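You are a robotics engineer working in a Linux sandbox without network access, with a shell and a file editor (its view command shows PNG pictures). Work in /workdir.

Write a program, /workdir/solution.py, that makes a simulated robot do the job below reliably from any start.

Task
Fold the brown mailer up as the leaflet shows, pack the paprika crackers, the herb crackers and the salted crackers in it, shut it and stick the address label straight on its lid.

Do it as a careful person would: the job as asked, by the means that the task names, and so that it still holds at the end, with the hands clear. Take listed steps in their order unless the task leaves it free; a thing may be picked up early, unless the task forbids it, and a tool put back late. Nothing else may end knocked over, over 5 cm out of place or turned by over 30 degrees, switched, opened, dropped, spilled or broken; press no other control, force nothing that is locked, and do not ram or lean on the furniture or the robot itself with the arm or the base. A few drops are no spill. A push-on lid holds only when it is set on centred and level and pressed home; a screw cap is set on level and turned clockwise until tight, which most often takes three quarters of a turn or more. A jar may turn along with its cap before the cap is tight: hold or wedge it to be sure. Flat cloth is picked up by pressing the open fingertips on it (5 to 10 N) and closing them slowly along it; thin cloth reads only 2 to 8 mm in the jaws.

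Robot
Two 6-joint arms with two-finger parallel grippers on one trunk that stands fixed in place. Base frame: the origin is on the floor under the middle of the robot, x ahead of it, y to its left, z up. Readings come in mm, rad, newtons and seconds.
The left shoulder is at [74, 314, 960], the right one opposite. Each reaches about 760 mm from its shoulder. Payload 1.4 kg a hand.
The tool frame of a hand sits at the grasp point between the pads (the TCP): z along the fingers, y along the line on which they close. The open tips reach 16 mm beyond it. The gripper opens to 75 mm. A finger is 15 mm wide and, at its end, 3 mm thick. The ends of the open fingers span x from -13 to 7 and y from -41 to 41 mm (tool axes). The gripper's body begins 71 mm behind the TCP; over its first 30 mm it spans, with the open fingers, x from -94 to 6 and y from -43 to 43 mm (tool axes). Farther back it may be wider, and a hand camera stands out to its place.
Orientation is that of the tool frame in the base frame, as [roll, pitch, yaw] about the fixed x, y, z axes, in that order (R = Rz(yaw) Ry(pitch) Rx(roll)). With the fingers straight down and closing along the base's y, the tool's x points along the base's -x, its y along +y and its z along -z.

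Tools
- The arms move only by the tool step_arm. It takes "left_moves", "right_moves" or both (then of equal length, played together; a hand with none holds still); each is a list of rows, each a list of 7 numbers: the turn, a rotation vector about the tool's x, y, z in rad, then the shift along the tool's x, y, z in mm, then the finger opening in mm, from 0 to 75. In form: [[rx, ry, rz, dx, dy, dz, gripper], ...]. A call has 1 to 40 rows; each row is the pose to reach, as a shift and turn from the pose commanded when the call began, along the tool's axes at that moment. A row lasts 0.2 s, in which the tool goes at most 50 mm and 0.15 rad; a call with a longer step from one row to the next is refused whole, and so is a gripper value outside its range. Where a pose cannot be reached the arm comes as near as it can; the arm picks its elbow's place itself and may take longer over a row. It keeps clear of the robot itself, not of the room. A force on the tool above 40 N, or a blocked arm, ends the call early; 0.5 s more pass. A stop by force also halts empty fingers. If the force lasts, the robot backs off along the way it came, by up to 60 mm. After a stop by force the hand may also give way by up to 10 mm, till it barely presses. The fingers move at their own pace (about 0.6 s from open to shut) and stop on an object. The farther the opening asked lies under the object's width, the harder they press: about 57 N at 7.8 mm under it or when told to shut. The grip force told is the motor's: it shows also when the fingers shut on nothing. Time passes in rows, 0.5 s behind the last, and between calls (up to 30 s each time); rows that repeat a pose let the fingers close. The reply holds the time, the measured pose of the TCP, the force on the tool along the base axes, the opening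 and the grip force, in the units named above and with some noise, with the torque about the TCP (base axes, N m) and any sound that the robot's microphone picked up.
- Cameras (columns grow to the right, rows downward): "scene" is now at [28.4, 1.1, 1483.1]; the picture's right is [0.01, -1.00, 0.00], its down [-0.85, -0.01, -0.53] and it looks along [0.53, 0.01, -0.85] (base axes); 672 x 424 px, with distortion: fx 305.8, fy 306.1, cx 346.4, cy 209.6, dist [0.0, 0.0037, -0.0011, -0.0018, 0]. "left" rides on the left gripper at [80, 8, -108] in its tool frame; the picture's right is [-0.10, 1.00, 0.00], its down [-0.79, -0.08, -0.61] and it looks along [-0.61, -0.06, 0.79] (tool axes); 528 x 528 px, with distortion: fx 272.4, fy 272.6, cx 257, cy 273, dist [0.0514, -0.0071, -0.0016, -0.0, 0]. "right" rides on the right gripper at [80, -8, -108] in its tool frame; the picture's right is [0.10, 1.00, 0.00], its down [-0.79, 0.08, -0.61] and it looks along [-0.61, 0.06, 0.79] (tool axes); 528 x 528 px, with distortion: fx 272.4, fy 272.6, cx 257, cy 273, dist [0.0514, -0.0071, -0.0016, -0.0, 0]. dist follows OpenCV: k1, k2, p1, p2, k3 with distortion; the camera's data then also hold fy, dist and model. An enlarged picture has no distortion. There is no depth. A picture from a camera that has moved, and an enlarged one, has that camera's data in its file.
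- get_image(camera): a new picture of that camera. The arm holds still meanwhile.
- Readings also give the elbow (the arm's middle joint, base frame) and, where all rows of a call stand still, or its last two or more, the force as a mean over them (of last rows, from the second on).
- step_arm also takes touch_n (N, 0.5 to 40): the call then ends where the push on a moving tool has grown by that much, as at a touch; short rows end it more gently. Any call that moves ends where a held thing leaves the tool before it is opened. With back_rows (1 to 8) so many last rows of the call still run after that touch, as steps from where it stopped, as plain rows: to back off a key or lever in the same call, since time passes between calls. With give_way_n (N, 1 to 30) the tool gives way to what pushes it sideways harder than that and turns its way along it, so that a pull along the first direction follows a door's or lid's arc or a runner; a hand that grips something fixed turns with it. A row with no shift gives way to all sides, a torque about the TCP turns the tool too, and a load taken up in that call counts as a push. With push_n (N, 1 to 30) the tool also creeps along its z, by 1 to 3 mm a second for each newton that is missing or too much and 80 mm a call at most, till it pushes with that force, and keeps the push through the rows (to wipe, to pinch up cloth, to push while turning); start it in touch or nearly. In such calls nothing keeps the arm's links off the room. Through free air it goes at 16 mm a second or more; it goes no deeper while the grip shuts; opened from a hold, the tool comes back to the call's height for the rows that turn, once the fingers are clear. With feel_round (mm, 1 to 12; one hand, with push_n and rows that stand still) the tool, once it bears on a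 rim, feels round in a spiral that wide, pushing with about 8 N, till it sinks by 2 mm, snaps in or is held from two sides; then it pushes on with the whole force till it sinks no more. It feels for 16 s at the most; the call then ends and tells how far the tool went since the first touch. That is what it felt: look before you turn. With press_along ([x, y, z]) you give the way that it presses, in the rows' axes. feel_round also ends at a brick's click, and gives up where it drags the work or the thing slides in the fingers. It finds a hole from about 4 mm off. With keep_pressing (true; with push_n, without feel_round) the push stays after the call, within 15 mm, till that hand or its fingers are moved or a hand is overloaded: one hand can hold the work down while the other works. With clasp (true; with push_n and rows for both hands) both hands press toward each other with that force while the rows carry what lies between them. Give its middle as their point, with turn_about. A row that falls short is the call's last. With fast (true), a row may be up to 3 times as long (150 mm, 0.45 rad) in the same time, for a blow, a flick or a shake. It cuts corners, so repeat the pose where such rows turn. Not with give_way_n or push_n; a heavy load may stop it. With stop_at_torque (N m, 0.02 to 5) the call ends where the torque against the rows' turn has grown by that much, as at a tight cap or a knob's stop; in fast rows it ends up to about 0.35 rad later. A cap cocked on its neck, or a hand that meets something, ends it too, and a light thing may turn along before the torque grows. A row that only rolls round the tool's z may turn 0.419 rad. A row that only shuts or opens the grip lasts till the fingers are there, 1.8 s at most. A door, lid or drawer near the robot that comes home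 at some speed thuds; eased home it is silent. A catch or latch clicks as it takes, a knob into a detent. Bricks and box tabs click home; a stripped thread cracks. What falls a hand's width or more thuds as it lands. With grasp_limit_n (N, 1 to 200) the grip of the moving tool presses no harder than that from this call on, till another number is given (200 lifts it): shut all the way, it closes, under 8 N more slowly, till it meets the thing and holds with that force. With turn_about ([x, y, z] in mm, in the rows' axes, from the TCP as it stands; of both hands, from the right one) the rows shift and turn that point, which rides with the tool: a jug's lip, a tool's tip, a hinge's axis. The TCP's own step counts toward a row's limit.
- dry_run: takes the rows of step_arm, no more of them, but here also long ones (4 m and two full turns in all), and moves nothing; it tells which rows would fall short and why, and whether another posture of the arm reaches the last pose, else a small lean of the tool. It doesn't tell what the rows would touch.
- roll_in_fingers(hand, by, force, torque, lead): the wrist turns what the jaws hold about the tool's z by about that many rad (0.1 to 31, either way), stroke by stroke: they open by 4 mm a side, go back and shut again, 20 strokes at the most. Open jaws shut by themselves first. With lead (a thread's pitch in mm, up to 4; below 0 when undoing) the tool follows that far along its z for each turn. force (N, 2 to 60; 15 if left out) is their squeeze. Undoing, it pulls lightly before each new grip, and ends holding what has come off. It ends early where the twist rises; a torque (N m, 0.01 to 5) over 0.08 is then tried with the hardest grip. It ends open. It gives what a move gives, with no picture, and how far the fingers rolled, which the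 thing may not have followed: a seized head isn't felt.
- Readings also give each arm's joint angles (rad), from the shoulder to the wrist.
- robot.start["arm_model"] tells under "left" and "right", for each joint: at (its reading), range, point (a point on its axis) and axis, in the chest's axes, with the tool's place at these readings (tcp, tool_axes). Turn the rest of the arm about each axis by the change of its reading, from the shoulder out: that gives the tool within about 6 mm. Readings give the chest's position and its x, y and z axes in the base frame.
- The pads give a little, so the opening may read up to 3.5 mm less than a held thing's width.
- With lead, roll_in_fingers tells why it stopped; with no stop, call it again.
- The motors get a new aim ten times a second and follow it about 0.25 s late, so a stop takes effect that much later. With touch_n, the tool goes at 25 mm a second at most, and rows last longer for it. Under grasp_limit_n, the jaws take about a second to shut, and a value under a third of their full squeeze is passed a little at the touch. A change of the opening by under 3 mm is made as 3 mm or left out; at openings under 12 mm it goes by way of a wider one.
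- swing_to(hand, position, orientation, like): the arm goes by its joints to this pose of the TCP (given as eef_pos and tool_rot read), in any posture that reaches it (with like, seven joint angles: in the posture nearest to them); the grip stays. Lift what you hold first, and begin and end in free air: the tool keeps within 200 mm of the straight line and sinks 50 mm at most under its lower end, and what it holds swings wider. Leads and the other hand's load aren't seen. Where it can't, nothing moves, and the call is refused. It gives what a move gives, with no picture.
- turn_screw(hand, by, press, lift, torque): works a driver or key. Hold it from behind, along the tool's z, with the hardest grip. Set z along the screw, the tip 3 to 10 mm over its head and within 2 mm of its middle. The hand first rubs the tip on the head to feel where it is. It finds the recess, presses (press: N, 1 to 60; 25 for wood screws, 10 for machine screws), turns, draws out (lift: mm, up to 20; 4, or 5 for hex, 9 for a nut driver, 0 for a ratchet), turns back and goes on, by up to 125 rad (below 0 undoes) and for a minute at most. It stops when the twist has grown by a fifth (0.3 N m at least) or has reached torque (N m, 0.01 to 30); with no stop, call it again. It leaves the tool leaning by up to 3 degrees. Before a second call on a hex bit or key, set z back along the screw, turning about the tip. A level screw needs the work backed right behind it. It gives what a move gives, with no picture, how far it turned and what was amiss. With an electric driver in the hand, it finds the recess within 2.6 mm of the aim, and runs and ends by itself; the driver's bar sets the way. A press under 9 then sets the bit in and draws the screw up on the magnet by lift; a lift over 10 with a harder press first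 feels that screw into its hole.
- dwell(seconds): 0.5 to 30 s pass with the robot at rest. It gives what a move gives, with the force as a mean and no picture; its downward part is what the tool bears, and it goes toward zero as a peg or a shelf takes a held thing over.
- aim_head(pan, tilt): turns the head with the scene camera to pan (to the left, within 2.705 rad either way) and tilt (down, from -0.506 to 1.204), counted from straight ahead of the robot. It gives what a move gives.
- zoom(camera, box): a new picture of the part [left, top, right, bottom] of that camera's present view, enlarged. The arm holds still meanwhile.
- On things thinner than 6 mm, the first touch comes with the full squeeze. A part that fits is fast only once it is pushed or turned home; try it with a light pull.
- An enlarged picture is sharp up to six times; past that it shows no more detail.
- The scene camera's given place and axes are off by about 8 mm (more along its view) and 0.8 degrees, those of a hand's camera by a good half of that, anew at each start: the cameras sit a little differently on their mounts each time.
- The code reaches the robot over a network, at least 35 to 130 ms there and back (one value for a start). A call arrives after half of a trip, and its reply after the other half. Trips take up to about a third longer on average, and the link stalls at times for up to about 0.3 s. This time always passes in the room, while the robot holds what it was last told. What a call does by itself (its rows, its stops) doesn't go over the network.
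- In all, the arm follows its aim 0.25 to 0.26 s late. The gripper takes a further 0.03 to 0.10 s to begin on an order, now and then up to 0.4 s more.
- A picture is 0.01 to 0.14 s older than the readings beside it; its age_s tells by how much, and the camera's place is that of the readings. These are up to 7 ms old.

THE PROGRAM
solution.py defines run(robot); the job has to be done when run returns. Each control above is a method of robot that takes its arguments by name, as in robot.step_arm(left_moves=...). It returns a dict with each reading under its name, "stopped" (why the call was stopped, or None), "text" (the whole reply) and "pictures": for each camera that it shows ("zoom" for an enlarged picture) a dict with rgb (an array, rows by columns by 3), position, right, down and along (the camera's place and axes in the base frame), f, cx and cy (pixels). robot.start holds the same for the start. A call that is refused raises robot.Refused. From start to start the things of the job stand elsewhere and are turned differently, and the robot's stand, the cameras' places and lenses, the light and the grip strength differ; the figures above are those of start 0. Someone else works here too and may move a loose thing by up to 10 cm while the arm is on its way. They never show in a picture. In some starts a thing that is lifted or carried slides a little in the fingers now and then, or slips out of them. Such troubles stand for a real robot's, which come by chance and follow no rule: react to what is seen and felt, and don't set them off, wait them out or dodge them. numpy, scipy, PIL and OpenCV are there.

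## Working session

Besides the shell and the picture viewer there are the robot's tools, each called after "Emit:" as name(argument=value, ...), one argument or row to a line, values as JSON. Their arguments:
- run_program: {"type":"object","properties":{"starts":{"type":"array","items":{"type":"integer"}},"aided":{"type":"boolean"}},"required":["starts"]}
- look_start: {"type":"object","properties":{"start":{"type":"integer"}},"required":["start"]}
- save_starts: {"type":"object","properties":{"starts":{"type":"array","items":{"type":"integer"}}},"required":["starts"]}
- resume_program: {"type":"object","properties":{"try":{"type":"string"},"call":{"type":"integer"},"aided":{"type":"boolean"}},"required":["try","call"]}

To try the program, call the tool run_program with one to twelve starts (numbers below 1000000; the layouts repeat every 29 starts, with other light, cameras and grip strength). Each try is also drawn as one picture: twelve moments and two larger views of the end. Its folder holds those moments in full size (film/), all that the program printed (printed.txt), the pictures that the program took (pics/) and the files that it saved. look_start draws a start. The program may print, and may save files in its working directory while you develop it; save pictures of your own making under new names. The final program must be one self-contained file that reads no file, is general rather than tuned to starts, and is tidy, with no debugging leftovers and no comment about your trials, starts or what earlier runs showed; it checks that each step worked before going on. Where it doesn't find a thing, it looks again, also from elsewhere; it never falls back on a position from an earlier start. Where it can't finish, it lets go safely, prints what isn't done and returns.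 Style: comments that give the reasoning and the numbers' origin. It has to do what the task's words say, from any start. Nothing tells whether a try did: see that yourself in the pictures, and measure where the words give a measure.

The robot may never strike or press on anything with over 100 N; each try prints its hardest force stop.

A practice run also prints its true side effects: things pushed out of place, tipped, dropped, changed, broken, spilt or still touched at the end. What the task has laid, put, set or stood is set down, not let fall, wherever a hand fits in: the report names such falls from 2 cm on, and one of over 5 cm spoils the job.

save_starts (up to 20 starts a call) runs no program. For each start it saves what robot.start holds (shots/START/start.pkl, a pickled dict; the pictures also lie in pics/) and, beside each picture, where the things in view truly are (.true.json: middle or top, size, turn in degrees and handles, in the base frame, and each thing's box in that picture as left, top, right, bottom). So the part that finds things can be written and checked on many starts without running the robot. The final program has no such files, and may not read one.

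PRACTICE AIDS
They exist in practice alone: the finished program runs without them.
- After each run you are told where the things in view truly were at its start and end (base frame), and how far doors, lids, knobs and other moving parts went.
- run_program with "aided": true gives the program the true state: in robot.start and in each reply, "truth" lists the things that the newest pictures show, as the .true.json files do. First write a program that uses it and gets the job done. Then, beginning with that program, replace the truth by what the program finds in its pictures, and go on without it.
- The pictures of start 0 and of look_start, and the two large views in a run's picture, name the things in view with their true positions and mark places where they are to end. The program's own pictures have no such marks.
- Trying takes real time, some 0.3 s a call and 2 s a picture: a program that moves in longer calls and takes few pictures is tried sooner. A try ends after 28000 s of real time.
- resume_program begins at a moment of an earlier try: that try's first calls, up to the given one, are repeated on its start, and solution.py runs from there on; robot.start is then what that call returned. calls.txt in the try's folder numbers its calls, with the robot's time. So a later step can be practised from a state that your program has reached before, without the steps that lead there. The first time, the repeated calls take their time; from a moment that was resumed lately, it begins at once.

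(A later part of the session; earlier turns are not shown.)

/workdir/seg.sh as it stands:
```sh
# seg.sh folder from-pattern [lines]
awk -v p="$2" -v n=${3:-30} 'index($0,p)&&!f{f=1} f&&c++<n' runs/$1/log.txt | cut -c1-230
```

```bash
cd /workdir; bash seg.sh 085_start32 "===== roll side wall 2" 36; echo; bash seg.sh 085_start36 "===== roll side wall 2" 34
```

```text
===== roll side wall 2 over call 185 t 397 wall 1095 [374.2 -11.   14.7]
186 LOOK _run_code/roll_side 0.7s sh0.85  moved [-0.3  0.   1.1] err [0.1 1.2 0.2] lo 33>27(35) lw 14>14(4)
187 402s approach/move x8 R(-33,-95,82) e(-2,-5,-3) F(-1,0,0) w40.0   
188 404s take_side/take x8 R(-8,-95,28) e(1,-1,-1) F(-1,0,2) w8.9   
189 407s roll_side/let_go x8 L(57,132,173) e(-1,0,2) F(0,0,-2) w40.3 lw=10  
190 410s roll_side/move x12 L(134,374,340) e(-2,1,1) F(1,0,-2) w40.3   
carry right [373.9 -10.9  15.8] -> [380.  -40.9  10. ]
191 412s carry/carry x3 R(-8,-95,28) e(0,-1,1) F(1,0,0) w8.9 off(-2,0,0) tilt 0  
192 414s roll_second/bear x6 R(-8,-95,28) e(-3,-2,-1) F(-1,1,9) w8.9 off(-5,0,0) tilt 0  
193 LOOK roll_side/roll_second 1.8s sh0.91  moved [-2.8 -0.4  0.2] err [1.6 0.8 0.6] lo 27>25(35)
194 419s push_wing_back/move x10 L(15,130,122) e(-2,0,-1) F(0,0,1) w0.0 off(-2,-1,-1) tilt 0  
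195 423s roll_over/push_wing_back x13 L(25,132,122) e(2,1,2) F(-1,0,-1) w0.0 lw=-2  
196 425s stand_flap_up/move x5 L(-5,224,75) e(0,3,-3) F(0,0,2) w0.0   
197 427s roll_over/stand_flap_up x4 L(-5,196,30) e(0,0,-1) F(-1,0,0) w0.0 lo=25  
198 429s roll_over/stand_flap_up x9 L(-5,121,87) e(-2,2,-3) F(0,2,1) w55.9 lfe=89 lo=89  
199 432s roll_over/fold_top x10 L(-5,79,50) e(-3,8,-5) F(-1,2,3) w55.9 li=12 lt=99 lbe=90  
200 435s roll_over/fold_inner_down x9 L(-5,89,19) e(3,-3,3) F(1,0,3) w24.8 li=59  
201 437s roll_over/seat x9 L(-5,94,17) e(2,-2,6) F(0,0,1) w8.9 li=109 lt=70  
202 439s roll_over/seat x9 L(-3,94,19) e(0,0,0) F(-2,1,26) w9.2 li=99 lt=81 heard: click, click  left hand out of reach, approached as far as the arm can
TROUBLE roll side wall 2 over the arm was stopped: a pose is out of reach
204 441s recover/let_go x7 L(-12,104,4) e(0,0,0) F(-1,1,18) w32.9    left hand out of reach, approached as far as the arm can
205 443s recover/let_go x7 R(-38,-97,90) e(-27,-10,-19) F(0,0,-1) w32.6 off(-3,-4,-3) tilt 0  
206 445s recover/move x8 R(-41,-344,341) e(7,-1,-7) F(-1,0,-1) w32.6 F=89 B=89  
208 450s park/move x12 L(99,416,340) e(12,2,-23) F(-1,0,-2) w8.9 B=16 off(128,327,2) tilt 16  
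214 LOOK _run_code/recover 39.4s sh0.01 WIDE moved [0. 0. 0.] err [ -58.6 -339.8   -4.4] B 0>0(13) li 63>63(98) lt 38>38(81) lfe 77>77(89) lo 50>50(89) F 87>87(89) rfe 90>90(89) lbe 78>78(89) ro 89>89(89) rt 89>89(91) ri 89>89(87)
===== roll side wall 2 over call 214 t 450 wall 1428 [377.2 -41.3  10.2]
219 LOOK _run_code/roll_side 21.2s sh0.13 WIDE moved [0. 0. 0.] err [ -58.6 -339.8   -4.4] B 0>0(13) li 63>63(98) lt 38>38(81) lfe 77>77(89) lo 50>50(89) lbe 78>78(89)
TROUBLE roll side wall 2 over the mailer is not to be made out
225 LOOK _run_code/recover 37.4s sh0.03 WIDE moved [0. 0. 0.] err [ -58.6 -339.8   -4.4] B 0>0(13) li 63>63(98) lt 38>38(81) lfe 77>77(89) lo 50>50(89) F 87>87(89) rfe 90>90(89) lbe 78>78(89) ro 89>89(89) rt 89>89(91) ri 89>89(87)
===== roll side wall 2 over call 225 t 450 wall 1705 [377.2 -41.3  10.2]
230 LOOK _run_code/roll_side 17.6s sh0.10 WIDE moved [0. 0. 0.] err [ -58.6 -339.8   -4.4] B 0>0(13) li 63>63(98) lt 38>38(81) lfe 77>77(89) lo 50>50(89) lbe 78>78(89)
TROUBLE roll side wall 2 over the mailer is not to be made out
236 LOOK _run_code/recover 36.2s sh0.02 WIDE moved [0. 0. 0.] err [ -58.6 -339.8   -4.4] B 0>0(13) li 63>63(98) lt 38>38(81) lfe 77>77(89) lo 50>50(89) F 87>87(89) rfe 90>90(89) lbe 78>78(89) ro 89>89(89) rt 89>89(91) ri 89>89(87)
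===== roll side wall 2 over call 236 t 450 wall 1941 [377.2 -41.3  10.2]
241 LOOK _run_code/roll_side 18.0s sh0.03 WIDE moved [0. 0. 0.] err [ -58.6 -339.8   -4.4] B 0>0(13) li 63>63(98) lt 38>38(81) lfe 77>77(89) lo 50>50(89) lbe 78>78(89)
TROUBLE roll side wall 2 over the mailer is not to be made out

===== roll side wall 2 over call 188 t 400 wall 1090 [373.9 -38.9  10.9]
189 LOOK _run_code/roll_side 0.6s sh0.92  moved [ 1.2 -0.7  1.4] err [-0.3  0.6  1.2] lo 31>25(31) lw 15>15(3)
190 404s approach/move x8 R(-33,-95,82) e(-2,-2,-2) F(0,0,1) w39.9 off(-1,0,-1) tilt 0  
191 406s take_side/take x8 R(-8,-95,28) e(0,0,-1) F(-1,-1,2) w8.6   
192 409s roll_side/let_go x8 L(56,133,173) e(1,0,2) F(0,0,0) w40.3 lw=9  
193 412s roll_side/move x13 L(125,411,339) e(-2,1,2) F(0,1,-1) w40.3   
carry right [375.  -39.6  12.3] -> [380.  -39.6  10. ]
194 414s carry/carry x3 R(-8,-95,28) e(0,0,0) F(-3,-1,1) w8.6   
195 416s roll_second/bear x6 R(-8,-95,28) e(-1,1,-1) F(-2,1,10) w8.6   
196 LOOK roll_side/roll_second 0.6s sh0.96  moved [0.1 0.9 0. ] err [0.7 0.5 1. ] lo 25>23(31)
197 420s push_wing_back/move x10 L(15,130,122) e(0,1,-2) F(-1,-1,1) w0.0   
198 424s roll_over/push_wing_back x13 L(25,132,122) e(0,1,0) F(2,0,-1) w0.0 lw=-2  
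199 426s stand_flap_up/move x3 L(-5,224,75) e(0,-1,-2) F(0,0,0) w0.0   
200 427s roll_over/stand_flap_up x4 L(-5,196,30) e(3,1,-3) F(-1,1,1) w0.0 lo=24  
201 430s roll_over/stand_flap_up x9 L(-5,121,87) e(-1,3,-5) F(0,2,0) w56.3 lfe=89 lo=90  
202 432s roll_over/fold_top x10 L(-5,79,50) e(-2,6,-5) F(-1,1,2) w56.3 lt=98 lbe=89 li=10  
203 435s roll_over/fold_inner_down x9 L(-5,89,19) e(2,-2,3) F(1,-1,2) w25.0 li=59  
204 437s roll_over/seat x9 L(-5,94,17) e(3,-1,5) F(0,0,0) w8.8 lt=70 li=109 off(0,-2,-1) tilt 0  
205 439s roll_over/seat x9 L(-5,94,10) e(-2,-2,8) F(-2,2,24) w8.8   
206 441s roll_over/seat x7 L(-5,94,20) e(2,0,2) F(0,0,-1) w14.7 lt=75 li=103  
207 444s roll_over/seat x9 L(-5,94,17) e(1,0,4) F(-1,1,3) w9.0   
208 446s roll_over/seat x10 L(-8,94,9) e(0,0,0) F(0,0,18) w9.2 lt=83 li=97 heard: click, click  left hand out of reach, approached as far as the arm can
TROUBLE roll side wall 2 over the arm was stopped: a pose is out of reach
210 447s recover/let_go x7 L(-7,97,7) e(0,0,0) F(0,1,-1) w20.2 off(2,-2,-1) tilt 0  STOP stopped in row 2 (left hand): the force on the tool passed its limit at 40 N (the readings
211 450s recover/let_go x7 R(-36,-96,91) e(-2,-1,-2) F(1,0,-1) w32.8 F=88  
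212 452s recover/move x8 R(-50,-348,342) e(0,-2,2) F(0,0,-1) w32.8 B=88  
214 456s park/move x12 L(104,416,339) e(4,0,-11) F(0,0,-2) w9.0 off(128,322,4) tilt 12  
220 LOOK _run_code/recover 40.8s sh0.32 WIDE moved [0. 0. 0.] err [ -63.9 -339.6   -5. ] B 0>0(13) F 87>87(89) rfe 90>90(89) lfe 76>76(89) ro 90>90(89) lo 50>50(89) rt 89>89(92) lt 38>38(83) B 88>88(89) ri 89>89(87) rbe 90>90(89) 
===== roll side wall 2 over call 220 t 457 wall 1440 [380.1 -38.8  10. ]
225 LOOK _run_code/roll_side 27.5s sh0.28 WIDE moved [0. 0. 0.] err [ -63.9 -339.6   -5. ] B 0>0(13) lfe 76>76(89) lo 50>50(89) lt 38>38(83) lbe 77>77(89) li 63>63(97)
TROUBLE roll side wall 2 over the mailer is not to be made out
231 LOOK _run_code/recover 33.1s sh0.25 WIDE moved [0. 0. 0.] err [ -63.9 -339.6   -5. ] B 0>0(13) F 87>87(89) rfe 90>90(89) lfe 76>76(89) ro 90>90(89) lo 50>50(89) rt 89>89(92) lt 38>38(83) B 88>88(89) ri 89>89(87) rbe 90>90(89) 
===== roll side wall 2 over call 231 t 457 wall 1712 [380.1 -38.8  10. ]
236 LOOK _run_code/roll_side 23.9s sh0.35 WIDE moved [0. 0. 0.] err [ -63.9 -339.6   -5. ] B 0>0(13) lfe 76>76(89) lo 50>50(89) lt 38>38(83) lbe 77>77(89) li 63>63(97)
```

```bash
cd /workdir; ls runs/085_start32; sed -n 200,208p runs/085_start32/calls.txt | cut -c1-250; grep -l "out of reach" runs/08[345]*/log.txt; grep -h "out of reach" runs/085*/log.txt | cut -c1-200; grep -h "cost" runs/085_start3[26]/log.txt
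```

```text
calls.txt
check.pkl
data.pkl
film
film.png
key.txt
log.txt
pics
printed.txt
solution.py
survey.pkl
200 434.7 s step_arm
201 437.1 s step_arm
202 439.0 s step_arm
203 439.0 s zoom
204 440.7 s step_arm
205 442.9 s step_arm
206 445.1 s step_arm
207 445.9 s swing_to
208 449.6 s step_arm
runs/083_start1/log.txt
runs/083_start10/log.txt
runs/083_start4/log.txt
runs/084_start4/log.txt
runs/085_start30/log.txt
runs/085_start32/log.txt
runs/085_start35/log.txt
runs/085_start36/log.txt
351 700s put_label_on/stick_label x12 R(-45,-21,72) e(0,0,0) F(0,0,-1) w8.4 addre(2,-18,60|-80,4)   right hand out of reach, approached as far as the arm can
TROUBLE stick the label on the arm was stopped: a pose is out of reach
356 708s recover/let_go x8 R(-45,-21,72) e(0,0,0) F(0,0,-1) w8.4    right hand out of reach, approached as far as the arm can
202 439s roll_over/seat x9 L(-3,94,19) e(0,0,0) F(-2,1,26) w9.2 li=99 lt=81 heard: click, click  left hand out of reach, approached as far as the arm can
TROUBLE roll side wall 2 over the arm was stopped: a pose is out of reach
204 441s recover/let_go x7 L(-12,104,4) e(0,0,0) F(-1,1,18) w32.9    left hand out of reach, approached as far as the arm can
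    if s.gauge is not None: log('%d %.0fs %s x%d'%(s.robot.n,s.reply['time'],where(),n),*o,s.changes(),s.heard[h0:],'STOP '+s.reply['stopped'][:90] if s.reply['stopped'] else '',*[k for k in s.reply i
208 446s roll_over/seat x10 L(-8,94,9) e(0,0,0) F(0,0,18) w9.2 lt=83 li=97 heard: click, click  left hand out of reach, approached as far as the arm can
TROUBLE roll side wall 2 over the arm was stopped: a pose is out of reach
  cost 134 [430.  -71.2 -25. ] 1.0s
```

```bash
cd /workdir; bash seg.sh 085_start43 "===== roll side wall 2" 75 | cut -c1-200
```

```text
===== roll side wall 2 over call 185 t 375 wall 1056 [413.6 149.9  -9.3]
186 LOOK _run_code/roll_side 0.3s sh0.94  moved [ 1.5  1.2 -1. ] err [ 1.3 -0.2 -0.1] ro 31>23(28) rw 14>14(2)
187 378s approach/move x8 L(-33,95,82) e(-3,-1,-2) F(0,1,1) w39.9   
188 381s take_side/take x8 L(-8,95,28) e(0,0,-1) F(-2,0,1) w8.6   
189 384s roll_side/let_go x8 R(55,-134,173) e(1,0,0) F(2,1,-1) w40.3 rw=8  
190 387s roll_side/move x13 R(88,-531,337) e(-1,1,1) F(1,0,0) w40.3   
carry left [415.2 151.2 -10.3] -> [440.  171.2 -10. ]
191 389s carry/carry x3 L(-8,95,28) e(-1,-1,-1) F(0,0,0) w8.6 off(-4,-4,0) tilt 0  
192 391s roll_second/bear x6 L(-8,95,28) e(-2,-1,-2) F(-1,-1,9) w8.6   
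193 LOOK roll_side/roll_second 2.0s sh0.97  moved [-1.3 -1.7 -0.2] err [ 2.9  1.2 -0. ] ro 23>20(28)
194 397s push_wing_back/move x12 R(15,-130,122) e(-1,0,-2) F(-1,-1,0) w0.0 off(-2,-2,0) tilt 0  
195 400s roll_over/push_wing_back x13 R(25,-132,122) e(-1,0,-1) F(2,0,0) w0.0 rw=-2  
196 402s stand_flap_up/move x3 R(-5,-224,75) e(0,0,1) F(1,1,-1) w0.0   
197 404s roll_over/stand_flap_up x4 R(-5,-196,30) e(0,-2,-3) F(0,-2,1) w0.0 ro=23  
198 406s roll_over/stand_flap_up x9 R(-5,-121,87) e(0,-4,-3) F(0,-2,0) w56.4 rfe=89 ro=88  
199 409s roll_over/fold_top x10 R(-5,-79,50) e(-2,-8,-4) F(0,-2,2) w56.4 rt=98 ri=10 rbe=89  
200 412s roll_over/fold_inner_down x9 R(-5,-89,19) e(3,1,7) F(0,1,2) w23.4 ri=59  
201 414s roll_over/seat x9 R(-5,-94,17) e(3,3,11) F(-1,-2,3) w15.8 rt=76 ri=91  
TROUBLE roll side wall 2 over the right hand has not got what it should hold
203 417s recover/let_go x7 R(-40,-94,78) e(2,-1,-1) F(0,0,-1) w39.3 rfe=84 ro=55 rt=57 ri=50 rbe=84  
204 420s recover/move x14 R(67,-553,337) e(-1,0,2) F(0,0,0) w39.3   
205 423s recover/let_go x8 L(-37,97,91) e(-1,-1,1) F(1,0,0) w32.7   
206 425s recover/move x7 L(-77,208,343) e(-2,0,2) F(1,0,0) w32.7   
207 LOOK _run_code/recover 2.4s sh0.96  moved [1.1 0.8 0.2] err [2.9 1.  0.1] rfe 72>91(84) li 89>89(87) lfe 90>90(89) lt 89>89(92) F 87>87(87) lo 89>89(89) ro 50>49(55) rt 38>38(57) ri 63>69(50) rbe 
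===== roll side wall 2 over call 207 t 425 wall 1229 [439.8 170.3 -10. ]
208 LOOK _run_code/roll_side 0.6s sh0.96  moved [ 0.1  0.1 -0. ] err [3.  1.1 0.1] rfe 91>91(84) ro 49>49(55) rt 38>37(57) ri 69>69(50) rbe 76>76(84)
209 430s approach/move x7 L(-33,95,82) e(-3,0,-1) F(-1,0,1) w39.6   
210 STAYS approach/stays_put True [ 0.1  0.1 -0. ] 0.97
211 433s take_side/take x7 L(-8,95,28) e(1,0,1) F(-2,1,0) w8.9 off(-2,0,0) tilt 0  
212 435s roll_second/bear x6 L(-8,95,28) e(0,0,-1) F(-1,1,12) w8.9   
213 LOOK roll_side/roll_second 0.9s sh0.97  moved [0.6 1.  0.3] err [ 2.6  1.1 -0.6] rfe 91>90(84) ro 49>49(55) rt 37>37(57) ri 69>70(50) rbe 76>76(84)
214 440s push_wing_back/move x11 R(15,-130,122) e(-1,-1,-1) F(0,-1,1) w0.0 rt=54 off(-2,-2,1) tilt 0  
215 443s roll_over/push_wing_back x13 R(25,-132,122) e(0,0,-1) F(1,2,0) w0.0   
216 444s curl_flap_up/move x2 R(-28,-172,93) e(0,1,1) F(1,2,-1) w62.4 ro=49  
217 448s roll_over/curl_flap_up x15 R(-5,-81,53) e(-3,-11,-12) F(0,-2,1) w62.7 ro=62 rt=61 ri=55  
218 450s roll_over/fold_inner_down x10 R(-5,-89,19) e(0,2,20) F(-2,-1,8) w54.8 rfe=87 ro=74 rt=8 ri=109 rbe=114  
219 453s roll_over/seat x9 R(-5,-94,17) e(2,4,22) F(-1,-1,5) w54.8 rbe=111  
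TROUBLE roll side wall 2 over the right hand has not got what it should hold
221 455s recover/let_go x7 R(-40,-94,78) e(-1,0,-2) F(-1,0,-1) w74.9 rfe=84 ro=50 rt=27 ri=62 rbe=86  
222 459s recover/move x15 R(62,-556,337) e(-3,0,1) F(1,-1,0) w74.9 B=90 L=-1  
223 462s recover/let_go x8 L(-37,94,91) e(-1,-1,1) F(1,0,0) w32.7 lt=90  
224 464s recover/move x7 L(-77,206,343) e(-1,0,3) F(-1,-1,0) w32.7   
225 LOOK _run_code/recover 3.0s sh0.96  moved [1.  0.  0.5] err [ 2.6  0.1 -0.1] rfe 90>88(84) li 89>89(88) lfe 90>90(89) lt 89>89(90) F 87>87(87) lo 90>90(89) ro 50>48(50) rt 38>35(27) ri 63>55(62) r
===== roll side wall 2 over call 225 t 464 wall 1363 [441.4 171.4  -9.2]
226 LOOK _run_code/roll_side 0.9s sh0.96  moved [-0.   0.1 -0. ] err [ 2.5  0.3 -0.1] rt 35>35(27) ri 55>55(62) rbe 76>76(86)
227 470s approach/move x7 L(-33,95,82) e(-1,-1,-1) F(1,0,0) w39.6   
228 STAYS approach/stays_put True [0.1 0.  0. ] 0.96
229 473s take_side/take x8 L(-8,95,28) e(0,0,0) F(-1,0,-1) w8.6 li=89  
230 475s roll_second/bear x6 L(-8,95,28) e(-1,0,-2) F(-1,1,10) w8.6   
231 LOOK roll_side/roll_second 0.8s sh0.95  moved [0.6 0.4 0.3] err [2.2 0.6 0.2] rt 35>35(27) ri 55>55(62) rbe 76>76(86)
232 480s push_wing_back/move x12 R(15,-130,122) e(-2,0,-3) F(-1,-2,0) w0.0   
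233 483s roll_over/push_wing_back x13 R(25,-132,122) e(-1,0,0) F(2,0,-1) w0.0   
234 484s curl_flap_up/move x2 R(-28,-172,93) e(0,0,1) F(1,2,0) w62.4   
235 488s roll_over/curl_flap_up x15 R(-5,-81,53) e(-4,-14,-15) F(-1,-3,1) w63.4 ro=59 rt=35  
236 491s roll_over/fold_inner_down x10 R(-5,-89,19) e(-3,-18,7) F(-1,-1,5) w56.4 ro=52 ri=86  
237 493s roll_over/seat x9 R(-5,-94,17) e(-2,-14,9) F(-1,-1,2) w56.4   
TROUBLE roll side wall 2 over the right hand has not got what it should hold
239 496s recover/let_go x7 R(-40,-94,78) e(0,1,0) F(0,-2,-1) w74.9 ri=62  
240 500s recover/move x15 R(52,-557,337) e(-2,-1,1) F(0,0,0) w74.9   
241 502s recover/let_go x8 L(-38,95,91) e(-1,0,0) F(0,0,0) w32.7   
242 504s recover/move x7 L(-76,207,343) e(0,0,2) F(0,-1,-1) w32.7   
243 LOOK _run_code/recover 1.8s sh0.96  moved [1.5 0.2 0.6] err [ 2.7  0.8 -0.2] rfe 87>91(84) li 89>89(89) lfe 90>90(89) lt 89>89(89) F 87>87(87) lo 89>90(89) ro 50>49(50) rt 38>36(34) ri 63>62(62) r
===== roll side wall 2 over call 243 t 504 wall 1501 [443.5 172.1  -8.4]
244 LOOK _run_code/roll_side 0.4s sh0.96  moved [0.1 0.1 0. ] err [ 2.7  0.9 -0.2] rfe 91>90(84) rbe 76>76(85)
245 508s approach/move x7 L(-33,95,82) e(-1,-2,-2) F(1,0,0) w39.6   
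246 STAYS approach/stays_put True [ 0.1  0.1 -0. ] 0.97
247 511s take_side/take x7 L(-8,95,28) e(1,-1,0) F(0,0,0) w8.9   
248 514s roll_second/bear x6 L(-8,95,28) e(0,-1,-1) F(-2,0,13) w8.6   
249 LOOK roll_side/roll_second 1.0s sh0.96  moved [ 0.3 -0.2  0.2] err [ 3.1  0.8 -0. ] rfe 90>90(84) rbe 76>76(85)
250 519s push_wing_back/move x12 R(15,-130,122) e(-2,0,-1) F(-1,-1,-1) w0.0   
251 522s roll_over/push_wing_back x13 R(25,-132,122) e(0,-1,-1) F(1,0,0) w0.0   
252 524s curl_flap_up/move x2 R(-27,-172,93) e(-2,0,0) F(1,1,-1) w62.4   
253 527s roll_over/curl_flap_up x15 R(-5,-81,53) e(-4,-11,-11) F(0,-3,1) w62.4 ro=62 rt=46 ri=72  
254 530s roll_over/fold_inner_down x10 R(-5,-89,19) e(0,3,21) F(-1,0,8) w54.5 rfe=88 ro=76 rt=7 ri=110 rbe=118  
255 532s roll_over/seat x9 R(-5,-94,17) e(2,5,23) F(-1,-1,5) w54.5 rbe=101  
```

```bash
cd /workdir; bash seg.sh 085_start34 "===== roll side wall 2" 8 | cut -c1-200; echo ...; bash seg.sh 085_start34 "===== pack cracker box 2" 14 | cut -c1-200; echo; grep -B14 -A14 "keeps being" runs/085_start41/log.txt | cut -c1-210 | head -40
```

```text
===== roll side wall 2 over call 185 t 390 wall 1022 [411.8 -49.1   9.3]
186 LOOK _run_code/roll_side 0.5s sh0.87  moved [-0.5  1.1  1.1] err [ 0.9  1.  -0.2] lo 34>27(35) lw 16>16(3)
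187 394s approach/move x8 R(-33,-95,82) e(-3,1,-2) F(-1,2,1) w39.9   
188 396s take_side/take x7 R(-8,-95,28) e(0,-1,0) F(-2,0,1) w8.7   
189 399s roll_side/let_go x8 L(57,131,173) e(-1,1,0) F(0,0,0) w40.2 lw=10  
190 402s roll_side/move x13 L(75,429,337) e(-1,1,1) F(0,0,-1) w40.2   
carry right [411.3 -48.   10.4] -> [ 410. -118.   10.]
191 406s carry/carry x6 R(-8,-95,28) e(-1,2,0) F(1,1,0) w8.7 off(-4,3,1) tilt 0  
...
===== pack cracker box 2 call 246 t 517 wall 1424 [408.8 -98.  -10. ]
247 LOOK _run_code/pack_one 0.4s sh0.95  moved [-0.2  0.1  0. ] err [0.7 0.1 0.4] 
249 BOX herb False [-53.6 335.5   4.   10. ] err [-4.8  3.8  1. ]
250 BOX salted False [-35.8 263.9   4.   15. ] err [-2.7  5.2  0. ]
251 522s pick_box/move x8 L(-49,336,66) e(-2,-1,-1) F(-1,0,1) w62.4   
TROUBLE pack cracker box 2 the herb crackers are no longer where they were
254 524s recover/let_go x7 L(-88,329,123) e(0,0,4) F(1,-1,1) w62.4   
255 526s recover/move x6 L(-86,478,337) e(1,1,-4) F(-2,-1,-2) w62.4   
256 LOOK _run_code/recover 0.3s sh0.96  moved [ 0.2 -0.   0. ] err [0.9 0.1 0.4] F 88>88(90) lfe 89>89(89) rfe 90>90(89) li 90>90(86) lo 90>90(89) lt 90>90(92) ro 89>89(89) rt 89>89(90) B 88>88(89) ri
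===== pack cracker box 2 call 256 t 526 wall 1449 [408.8 -98.  -10. ]
257 LOOK _run_code/pack_one 0.4s sh0.95  moved [-0.1  0.   0. ] err [0.8 0.1 0.4] li 90>90(86)
259 BOX herb False [-53.6 335.5   4.   10. ] err [-4.8  3.8  1. ]
260 BOX salted False [-35.8 263.9   4.   15. ] err [-2.7  5.2  0. ]
261 530s pick_box/move x8 L(-49,336,66) e(-1,-1,-2) F(-1,1,1) w62.4   

301 590s twist_flap/let_go x6 R(6,-126,141) e(1,0,2) F(1,0,-1) w23.9 rw=45  
302 593s fold_lid_flaps/fold_wing x10 R(47,-151,121) e(-1,-1,1) F(-1,1,0) w36.1   
303 LOOK fold_lid_flaps/fold_wing 0.4s sh0.91  moved [ 0.2  0.  -0.1] err [0.9 0.3 0.4] 
304 596s fold_lid_flaps/fold_wing x10 R(47,-66,121) e(-6,5,2) F(2,-2,0) w36.1 rw=129  
305 598s fold_lid_flaps/fold_wing x5 R(57,-66,121) e(-1,1,1) F(0,1,0) w5.3 T=31 rw=172 salte(5,47,12|0,0)  
306 600s fold_lid_flaps/leave_lid x7 R(50,-156,121) e(-1,-1,-1) F(-2,0,1) w29.6 rw=90 herb(3,-51,12|2,0)  
307 602s fold_lid_flaps/fold_tuck x11 L(17,60,89) e(-5,-1,-3) F(0,1,7) w6.1 L=51 off(0,1,2) tilt 1 herb(2,-50,15|1,1)  
308 LOOK fold_lid_flaps/fold_tuck 0.7s sh0.79  moved [1.1 1.1 1.8] err [1.  0.4 0.2] lw 168>167(172) L 53>53(51) T 37>35(31) rw 103>102(90)
309 606s fold_tuck/move x11 R(-44,-24,173) e(0,1,1) F(2,1,1) w60.4   
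310 608s fold_lid_flaps/fold_tuck x3 R(-40,-13,133) e(-1,-1,-1) F(0,0,1) w60.4 T=36  
311 611s fold_lid_flaps/fold_tuck x12 R(-27,-17,104) e(0,0,0) F(-1,0,1) w36.9 L(15,57,88) e(0,0,0) F(1,0,0) w6.1 T=101 off(4,-1,0) tilt 1 papri(5,-6,13|2,1) herb(2,-50,13|2,1) salte(4,47,13|1,1)  STOP stopped i
312 613s fold_lid_flaps/fold_tuck x4 R(-25,-16,104) e(0,0,0) F(0,0,2) w36.9 L(17,58,88) e(0,0,0) F(2,0,0) w6.1 off(7,0,1) tilt 1 papri(5,-6,12|2,1) herb(2,-50,12|2,1)  STOP stopped in row 3 (right hand): the he
313 614s fold_lid_flaps/fold_tuck x4 R(-23,-16,105) e(0,0,0) F(0,0,2) w36.9 L(18,58,88) e(0,0,0) F(1,1,1) w6.1 T=97 off(10,1,2) tilt 1 papri(5,-6,13|1,1) herb(1,-50,13|1,1) salte(4,47,13|0,1)  STOP stopped in r
314 616s fold_lid_flaps/fold_tuck x4 R(-21,-16,106) e(0,0,0) F(0,-1,2) w36.9 L(20,59,89) e(0,0,0) F(1,0,-1) w6.1 off(14,2,2) tilt 2 papri(4,-6,14|2,2) herb(1,-50,14|2,2) salte(3,47,14|1,2)  STOP stopped in row 
TROUBLE fold the lid's flaps the move keeps being stopped
316 618s recover/let_go x7 R(-49,-32,168) e(-1,-1,-3) F(1,1,-1) w36.1 T=55 off(13,3,3) tilt 0  
317 621s recover/move x13 R(-44,-368,339) e(0,0,-4) F(1,0,0) w36.1   
319 624s recover/let_go x7 L(5,126,101) e(-4,-1,-5) F(1,-1,0) w30.0 lw=133 L=35 off(7,56,20) tilt 0 papri(4,-6,12|1,0) herb(0,-49,12|1,0) salte(3,49,12|0,0)  
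320 628s recover/move x18 L(-7,405,339) e(9,0,-3) F(0,-1,-2) w30.0 lw=103 off(24,61,11) tilt 0 papri(4,-7,12|1,0) herb(0,-51,12|1,0) salte(3,48,12|0,0)  
324 LOOK _run_code/recover 6.8s sh0.91 WIDE moved [22.6 61.5 10.5] err [ 0.7 -0.1 -0.3] ri 89>89(86) rfe 89>90(89) rt 89>89(92) ro 89>89(89) li 89>89(88) lt 89>89(91) lo 89>89(89) lbe 90>90(89) lfe 90>90(89) lw
===== shut the lid call 324 t 629 wall 1973 [449.7  43.9  12.9]
325 640s approach/move x15 R(-12,-22,202) e(-2,0,0) F(-3,-3,-1) w59.3 L=28 off(-1,0,0) tilt 0  
326 STAYS approach/stays_put True [-0.   0.2 -0. ] 0.86
327 641s shut/close_lid x2 R(-9,-13,167) e(-1,-2,-4) F(0,-1,0) w59.3   
328 643s shut/close_lid x9 R(-38,-12,112) e(-3,-3,-5) F(1,2,1) w56.2 L=54 T=64  
329 646s close_lid/move x12 L(89,-12,42) e(0,1,-1) F(-1,1,1) w0.0   
330 647s shut/close_lid x3 L(66,-12,42) e(5,1,3) F(2,0,0) w0.0   
331 651s shut/close_lid x13 R(-28,-18,85) e(0,0,0) F(-1,0,3) w33.8 L(69,-13,50) e(0,0,0) F(0,0,0) w0.0 L=64 T=115 off(-1,-1,3) tilt 0 papri(3,-7,12|1,0) herb(0,-51,12|1,0) salte(2,50,12|0,0)  STOP stopped in ro
332 652s shut/close_lid x3 R(-33,-12,78) e(7,-6,4) F(-4,-1,5) w33.1 L(64,-12,42) e(1,-2,7) F(4,1,3) w0.0 off(2,0,3) tilt 0 papri(3,-7,12|1,0)  
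```

```bash
cd /workdir; bash seg.sh 085_start30 "===== stick the" 36 | cut -c1-200; for s in 37 38 39 40 41; do echo == $s;  bash seg.sh 085_start$s "===== stick the" 40 | grep -E "addre|LABEL" | sed -E 's/ F\([^)]*\)//g' | cut -c1-150; done
```

```text
===== stick the label on call 329 t 669 wall 2018 [361.3 -39.1  -4.7]
330 LOOK _run_code/put_label_on 0.8s sh0.95  moved [ 0.6 -0.   0. ] err [ 0.9 -0.1 -0.6] rw 101>101(90)
331 LABEL None
334 675s peel_label/move x12 R(29,-358,104) e(-2,1,-3) F(-1,0,1) w44.0 off(-1,0,1) tilt 0  
337 678s put_label_on/peel_label x8 R(64,-358,75) e(7,-1,8) F(-1,-1,2) w0.2 addre(96,-358,84|-90,0)  
338 680s put_label_on/peel_label x7 R(59,-358,105) e(1,1,2) F(1,-1,0) w0.2 addre(82,-355,95|-89,29)  
339 682s put_label_on/peel_label x5 R(59,-358,165) e(1,2,3) F(0,0,0) w0.2 addre(77,-354,149|-89,43)  
340 685s approach/move x10 R(-18,-20,136) e(-1,1,-2) F(0,0,2) w0.2 addre(4,-17,119|-80,32)  
341 STAYS approach/stays_put True [-0.1  0.3  0. ] 0.72
344 687s put_label_on/stick_label x5 R(-15,-20,97) e(-3,-1,-4) F(0,0,1) w0.2 addre(6,-18,81|-80,29)  
347 690s put_label_on/stick_label x9 R(-22,-20,67) e(-3,-3,-3) F(0,-1,1) w0.2 addre(3,-18,66|-80,5)  
348 694s stick_label/move x14 L(23,14,111) e(-1,2,-2) F(0,1,1) w0.0   
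349 695s put_label_on/stick_label x3 L(23,-6,71) e(-2,2,-2) F(0,0,-1) w0.0   
350 697s put_label_on/stick_label x8 L(23,-6,61) e(0,-2,0) F(1,-1,11) w0.0   
351 700s put_label_on/stick_label x12 R(-45,-21,72) e(0,0,0) F(0,0,-1) w8.4 addre(2,-18,60|-80,4)   right hand out of reach, approached as far as the arm can
TROUBLE stick the label on the arm was stopped: a pose is out of reach
353 702s recover/let_go x7 L(16,46,106) e(-34,26,-43) F(1,0,0) w0.0 off(-2,4,1) tilt 0 addre(1,-18,59|-80,2)  
354 706s recover/move x14 L(11,431,337) e(-2,-15,17) F(-1,0,-2) w0.0 salte(4,48,12|-1,0)  
356 708s recover/let_go x8 R(-45,-21,72) e(0,0,0) F(0,0,-1) w8.4    right hand out of reach, approached as far as the arm can
357 708s park/move x1 L(11,431,337) e(0,-1,-2) F(0,-1,0) w0.0   
359 713s park/move x15 R(61,-347,338) e(-6,-2,4) F(-1,0,-1) w8.4   
361 LOOK _run_code/recover 0.8s sh0.96  moved [-1.   4.6  0.1] err [ 1.   0.5 -0.5] rfe 90>90(89) F 88>88(89) ro 89>89(89) rt 89>89(92) ri 89>89(86) lfe 90>90(89) rbe 89>89(89) B 92>92(91) lo 89>89(89
===== stick the label on call 361 t 714 wall 2149 [360.8 -34.6  -4.6]
362 LOOK _run_code/put_label_on 0.7s sh0.95  moved [-0.   0.1  0. ] err [ 0.9  0.6 -0.5] rw 101>101(90)
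363 LABEL [  1.6 -19.3  10.2]
364 719s approach/move x13 L(34,-20,86) e(0,0,-4) F(-3,1,0) w0.0 off(-1,-1,1) tilt 0  
365 STAYS approach/stays_put True [ 0. -0. -0.] 0.95
366 722s put_label_on/dab x11 L(34,-20,73) e(-4,0,-3) F(-2,1,0) w0.0   
367 725s put_label_on/dab x11 L(18,-20,73) e(-3,3,-3) F(0,1,-1) w0.0   
368 727s put_label_on/dab x11 L(2,-20,73) e(-2,3,-3) F(0,0,-2) w0.0   
369 730s put_label_on/dab x11 L(-14,-20,73) e(-2,1,-3) F(0,0,-1) w0.0   
370 733s put_label_on/dab x11 L(-30,-20,73) e(0,1,-4) F(1,0,-1) w0.0   
371 736s park/move x13 L(13,426,337) e(-2,-1,5) F(0,-1,0) w0.0   
372 LOOK _run_code/put_label_on 0.9s sh0.96  moved [-0.3  0.1 -0. ] err [ 0.7 -0.3 -0.5] rw 101>101(90)
373 LABEL [  1.4 -19.3  10.1]
== 37
339 LABEL None
345 687s put_label_on/peel_label x8 R(-43,-421,75) e(3,-1,4) w0.3 addre(-20,-419,82|-90,0)  
346 689s put_label_on/peel_label x7 R(-48,-421,105) e(1,0,2) w0.3 addre(-30,-418,95|-90,31)  
347 690s put_label_on/peel_label x4 R(-48,-421,165) e(1,1,2) w0.3 addre(-32,-418,154|-90,34)  
348 694s approach/move x11 R(-18,-20,136) e(-2,-1,-3) w0.3 addre(-1,-20,119|-85,36)  
352 696s put_label_on/stick_label x5 R(-15,-20,97) e(-2,-3,-4) w0.3 addre(2,-20,81|-86,30)  
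355 698s put_label_on/stick_label x9 R(-22,-20,67) e(-2,-2,-1) w0.3 addre(0,-20,67|-86,3)  
359 708s put_label_on/stick_label x12 R(-58,-20,73) e(0,-2,0) w8.6 addre(0,-21,62|-85,5)  
360 710s put_label_on/stick_label x4 R(-78,-40,111) e(0,-1,0) w8.6 L(23,-6,73) e(-2,1,-2) w0.0 addre(0,-21,59|-85,2)  
371 LABEL [ -1.6 -20.2   4.9]
== 38
342 LABEL None
348 686s put_label_on/peel_label x8 R(-43,-353,75) e(2,1,5) w0.2 addre(-15,-348,81|-79,0)  
349 688s put_label_on/peel_label x7 R(-48,-353,105) e(-3,2,-1) w0.2 addre(-27,-346,93|-79,27)  
350 690s put_label_on/peel_label x5 R(-48,-353,165) e(-1,2,3) w0.3 addre(-27,-349,153|-79,34)  
351 693s approach/move x10 R(-18,-20,136) e(0,-4,-3) w0.3 addre(2,-27,117|-90,37)  
355 695s put_label_on/stick_label x5 R(-15,-20,97) e(-1,-2,-4) w0.3 addre(6,-25,80|-90,31)  
358 698s put_label_on/stick_label x9 R(-22,-20,67) e(-1,-2,-2) w0.3 addre(3,-26,66|-90,3)  
361 704s put_label_on/stick_label x8 L(23,-6,61) e(0,-3,1) w0.0 addre(4,-26,65|-90,0)  
362 708s put_label_on/stick_label x12 R(-58,-20,73) e(0,1,3) w8.6 addre(2,-26,58|-90,1)  
374 LABEL [  0.8 -26.2  -0.3]
== 39
334 LABEL None
340 689s put_label_on/peel_label x8 R(-115,-366,75) e(6,-3,9) w0.3 addre(-80,-366,83|-88,0)  
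341 691s put_label_on/peel_label x7 R(-120,-366,105) e(1,1,3) w0.3 addre(-92,-361,95|-87,29)  
342 693s put_label_on/peel_label x5 R(-120,-366,165) e(0,2,4) w0.3 addre(-97,-362,148|-88,43)  
343 696s approach/move x11 R(-18,-20,136) e(-1,-1,-4) w0.3 addre(4,-21,115|-90,36)  
347 699s put_label_on/stick_label x5 R(-15,-20,97) e(-1,-2,-4) w0.3 addre(8,-21,80|-90,28)  
350 702s put_label_on/stick_label x9 R(-22,-20,67) e(0,0,-1) w0.3 addre(7,-22,65|-90,2)  
354 712s put_label_on/stick_label x12 R(-58,-20,73) e(1,0,0) w8.4 addre(5,-22,60|-90,2)  
366 LABEL [  4.  -22.6  -0.1]
== 40
342 LABEL None
348 697s put_label_on/peel_label x8 R(-77,-417,75) e(3,-1,5) w0.2 addre(-48,-418,81|85,0)  
349 699s put_label_on/peel_label x7 R(-82,-417,105) e(1,1,2) w0.2 addre(-58,-415,94|84,30)  
350 701s put_label_on/peel_label x4 R(-82,-417,165) e(-1,2,1) w0.2 addre(-61,-415,150|84,34)  
351 704s approach/move x12 R(-18,-20,136) e(-1,0,0) w0.2 addre(0,-19,120|-89,36)  
355 706s put_label_on/stick_label x5 R(-15,-20,97) e(-1,0,-4) w0.2 addre(3,-17,80|-89,31)  
358 709s put_label_on/stick_label x9 R(-22,-20,67) e(-1,-2,-2) w0.2 addre(1,-21,65|-89,2)  
362 720s put_label_on/stick_label x12 R(-58,-20,73) e(1,-1,0) w8.4 addre(0,-22,58|-89,2)  
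374 LABEL [ -1.1 -21.4   1.1]
== 41
341 LABEL None
347 673s put_label_on/peel_label x8 R(-157,-344,75) e(8,-4,8) w0.4 addre(-118,-346,82|-89,0)  
348 675s put_label_on/peel_label x7 R(-162,-344,105) e(1,1,3) w0.4 addre(-133,-339,95|-89,30)  
349 677s put_label_on/peel_label x5 R(-162,-344,165) e(0,1,1) w0.4 addre(-139,-340,145|-89,44)  
350 681s approach/move x13 R(-18,-20,136) e(-1,-1,-3) w0.4 addre(3,-19,115|-90,37)  
354 683s put_label_on/stick_label x5 R(-15,-20,97) e(-2,-1,-3) w0.4 addre(7,-17,80|-90,30)  
357 686s put_label_on/stick_label x9 R(-22,-20,67) e(-1,-1,-1) w0.4 addre(6,-20,65|-90,5)  
358 688s stick_label/move x12 L(23,14,111) e(0,1,0) w0.0 addre(6,-20,65|-90,2)  
361 695s put_label_on/stick_label x12 R(-58,-20,73) e(-1,0,0) w8.4 addre(5,-21,58|-90,2)  
373 LABEL [  3.2 -20.2  -1. ]
```

```bash
cd /workdir; ls; wc -l m/*.py; cat mk.sh; cat ed.py
```

```text
cache
cache.py
cal1.py
cal2.py
calout.pkl
cals.pkl
dbg.py
dump.py
e1.py
ed.py
ev.py
ev.sh
f1.txt
f2.txt
fake.py
fake2.py
fixes.pkl
id1.py
id2.py
id3.py
kin.py
ld.py
lg.sh
log.txt
m
m_081
m_083
m_084
m_085pre
mk.sh
mont.py
ov.py
pics
pr.py
q1.py
rect.py
rep.py
runs
s1.py
s10.py
s11.py
s12.py
s13.py
s2.py
s3.py
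s4.py
s5.py
s6.py
s7.py
s8.py
s9.py
seg.sh
sh.sh
shots
solution.py
src
start0
t1.py
t10.py
t11.py
t12.py
t13.py
t14.py
t14b.py
t15.py
t2.py
t3.py
t4.py
t5.py
t6.py
t7.py
t8.py
t9.py
tr.py
vw.py
   226 m/a_geom.py
    99 m/b_mailer.py
   358 m/c_motion.py
   166 m/d_vision.py
   176 m/e_calib.py
   133 m/f_plan.py
   254 m/g_walls.py
   254 m/h_sides.py
   346 m/i_pack.py
   197 m/j_track.py
   284 m/k_job.py
    29 m/x_collect.py
   141 m/x_dev.py
  2663 total
# usage: bash mk.sh "dict(...)"  -> dev build; no argument -> final build
cd /workdir
if [ -z "$1" ]; then cat m/[a-w]_*.py > solution.py; else (cat m/[a-w]_*.py; echo "CFG=$1"; cat m/x_dev.py) > solution.py; fi
python3 -c "exec(open('solution.py').read())" && wc -l solution.py
def sub(f,a,b):
    s=open(f).read(); assert s.count(a)==1,(f,a,s.count(a)); open(f,'w').write(s.replace(a,b))
def between(f,a,b,new):
    s=open(f).read(); i=s.index(a); j=s.index(b,i) if b else len(s); open(f,'w').write(s[:i]+new+s[j:])
A,B,C,V,E,F,G,H,I,J,K,D=['m/'+n+'.py' for n in 'a_geom b_mailer c_motion d_vision e_calib f_plan g_walls h_sides i_pack j_track k_job x_dev'.split()]
```

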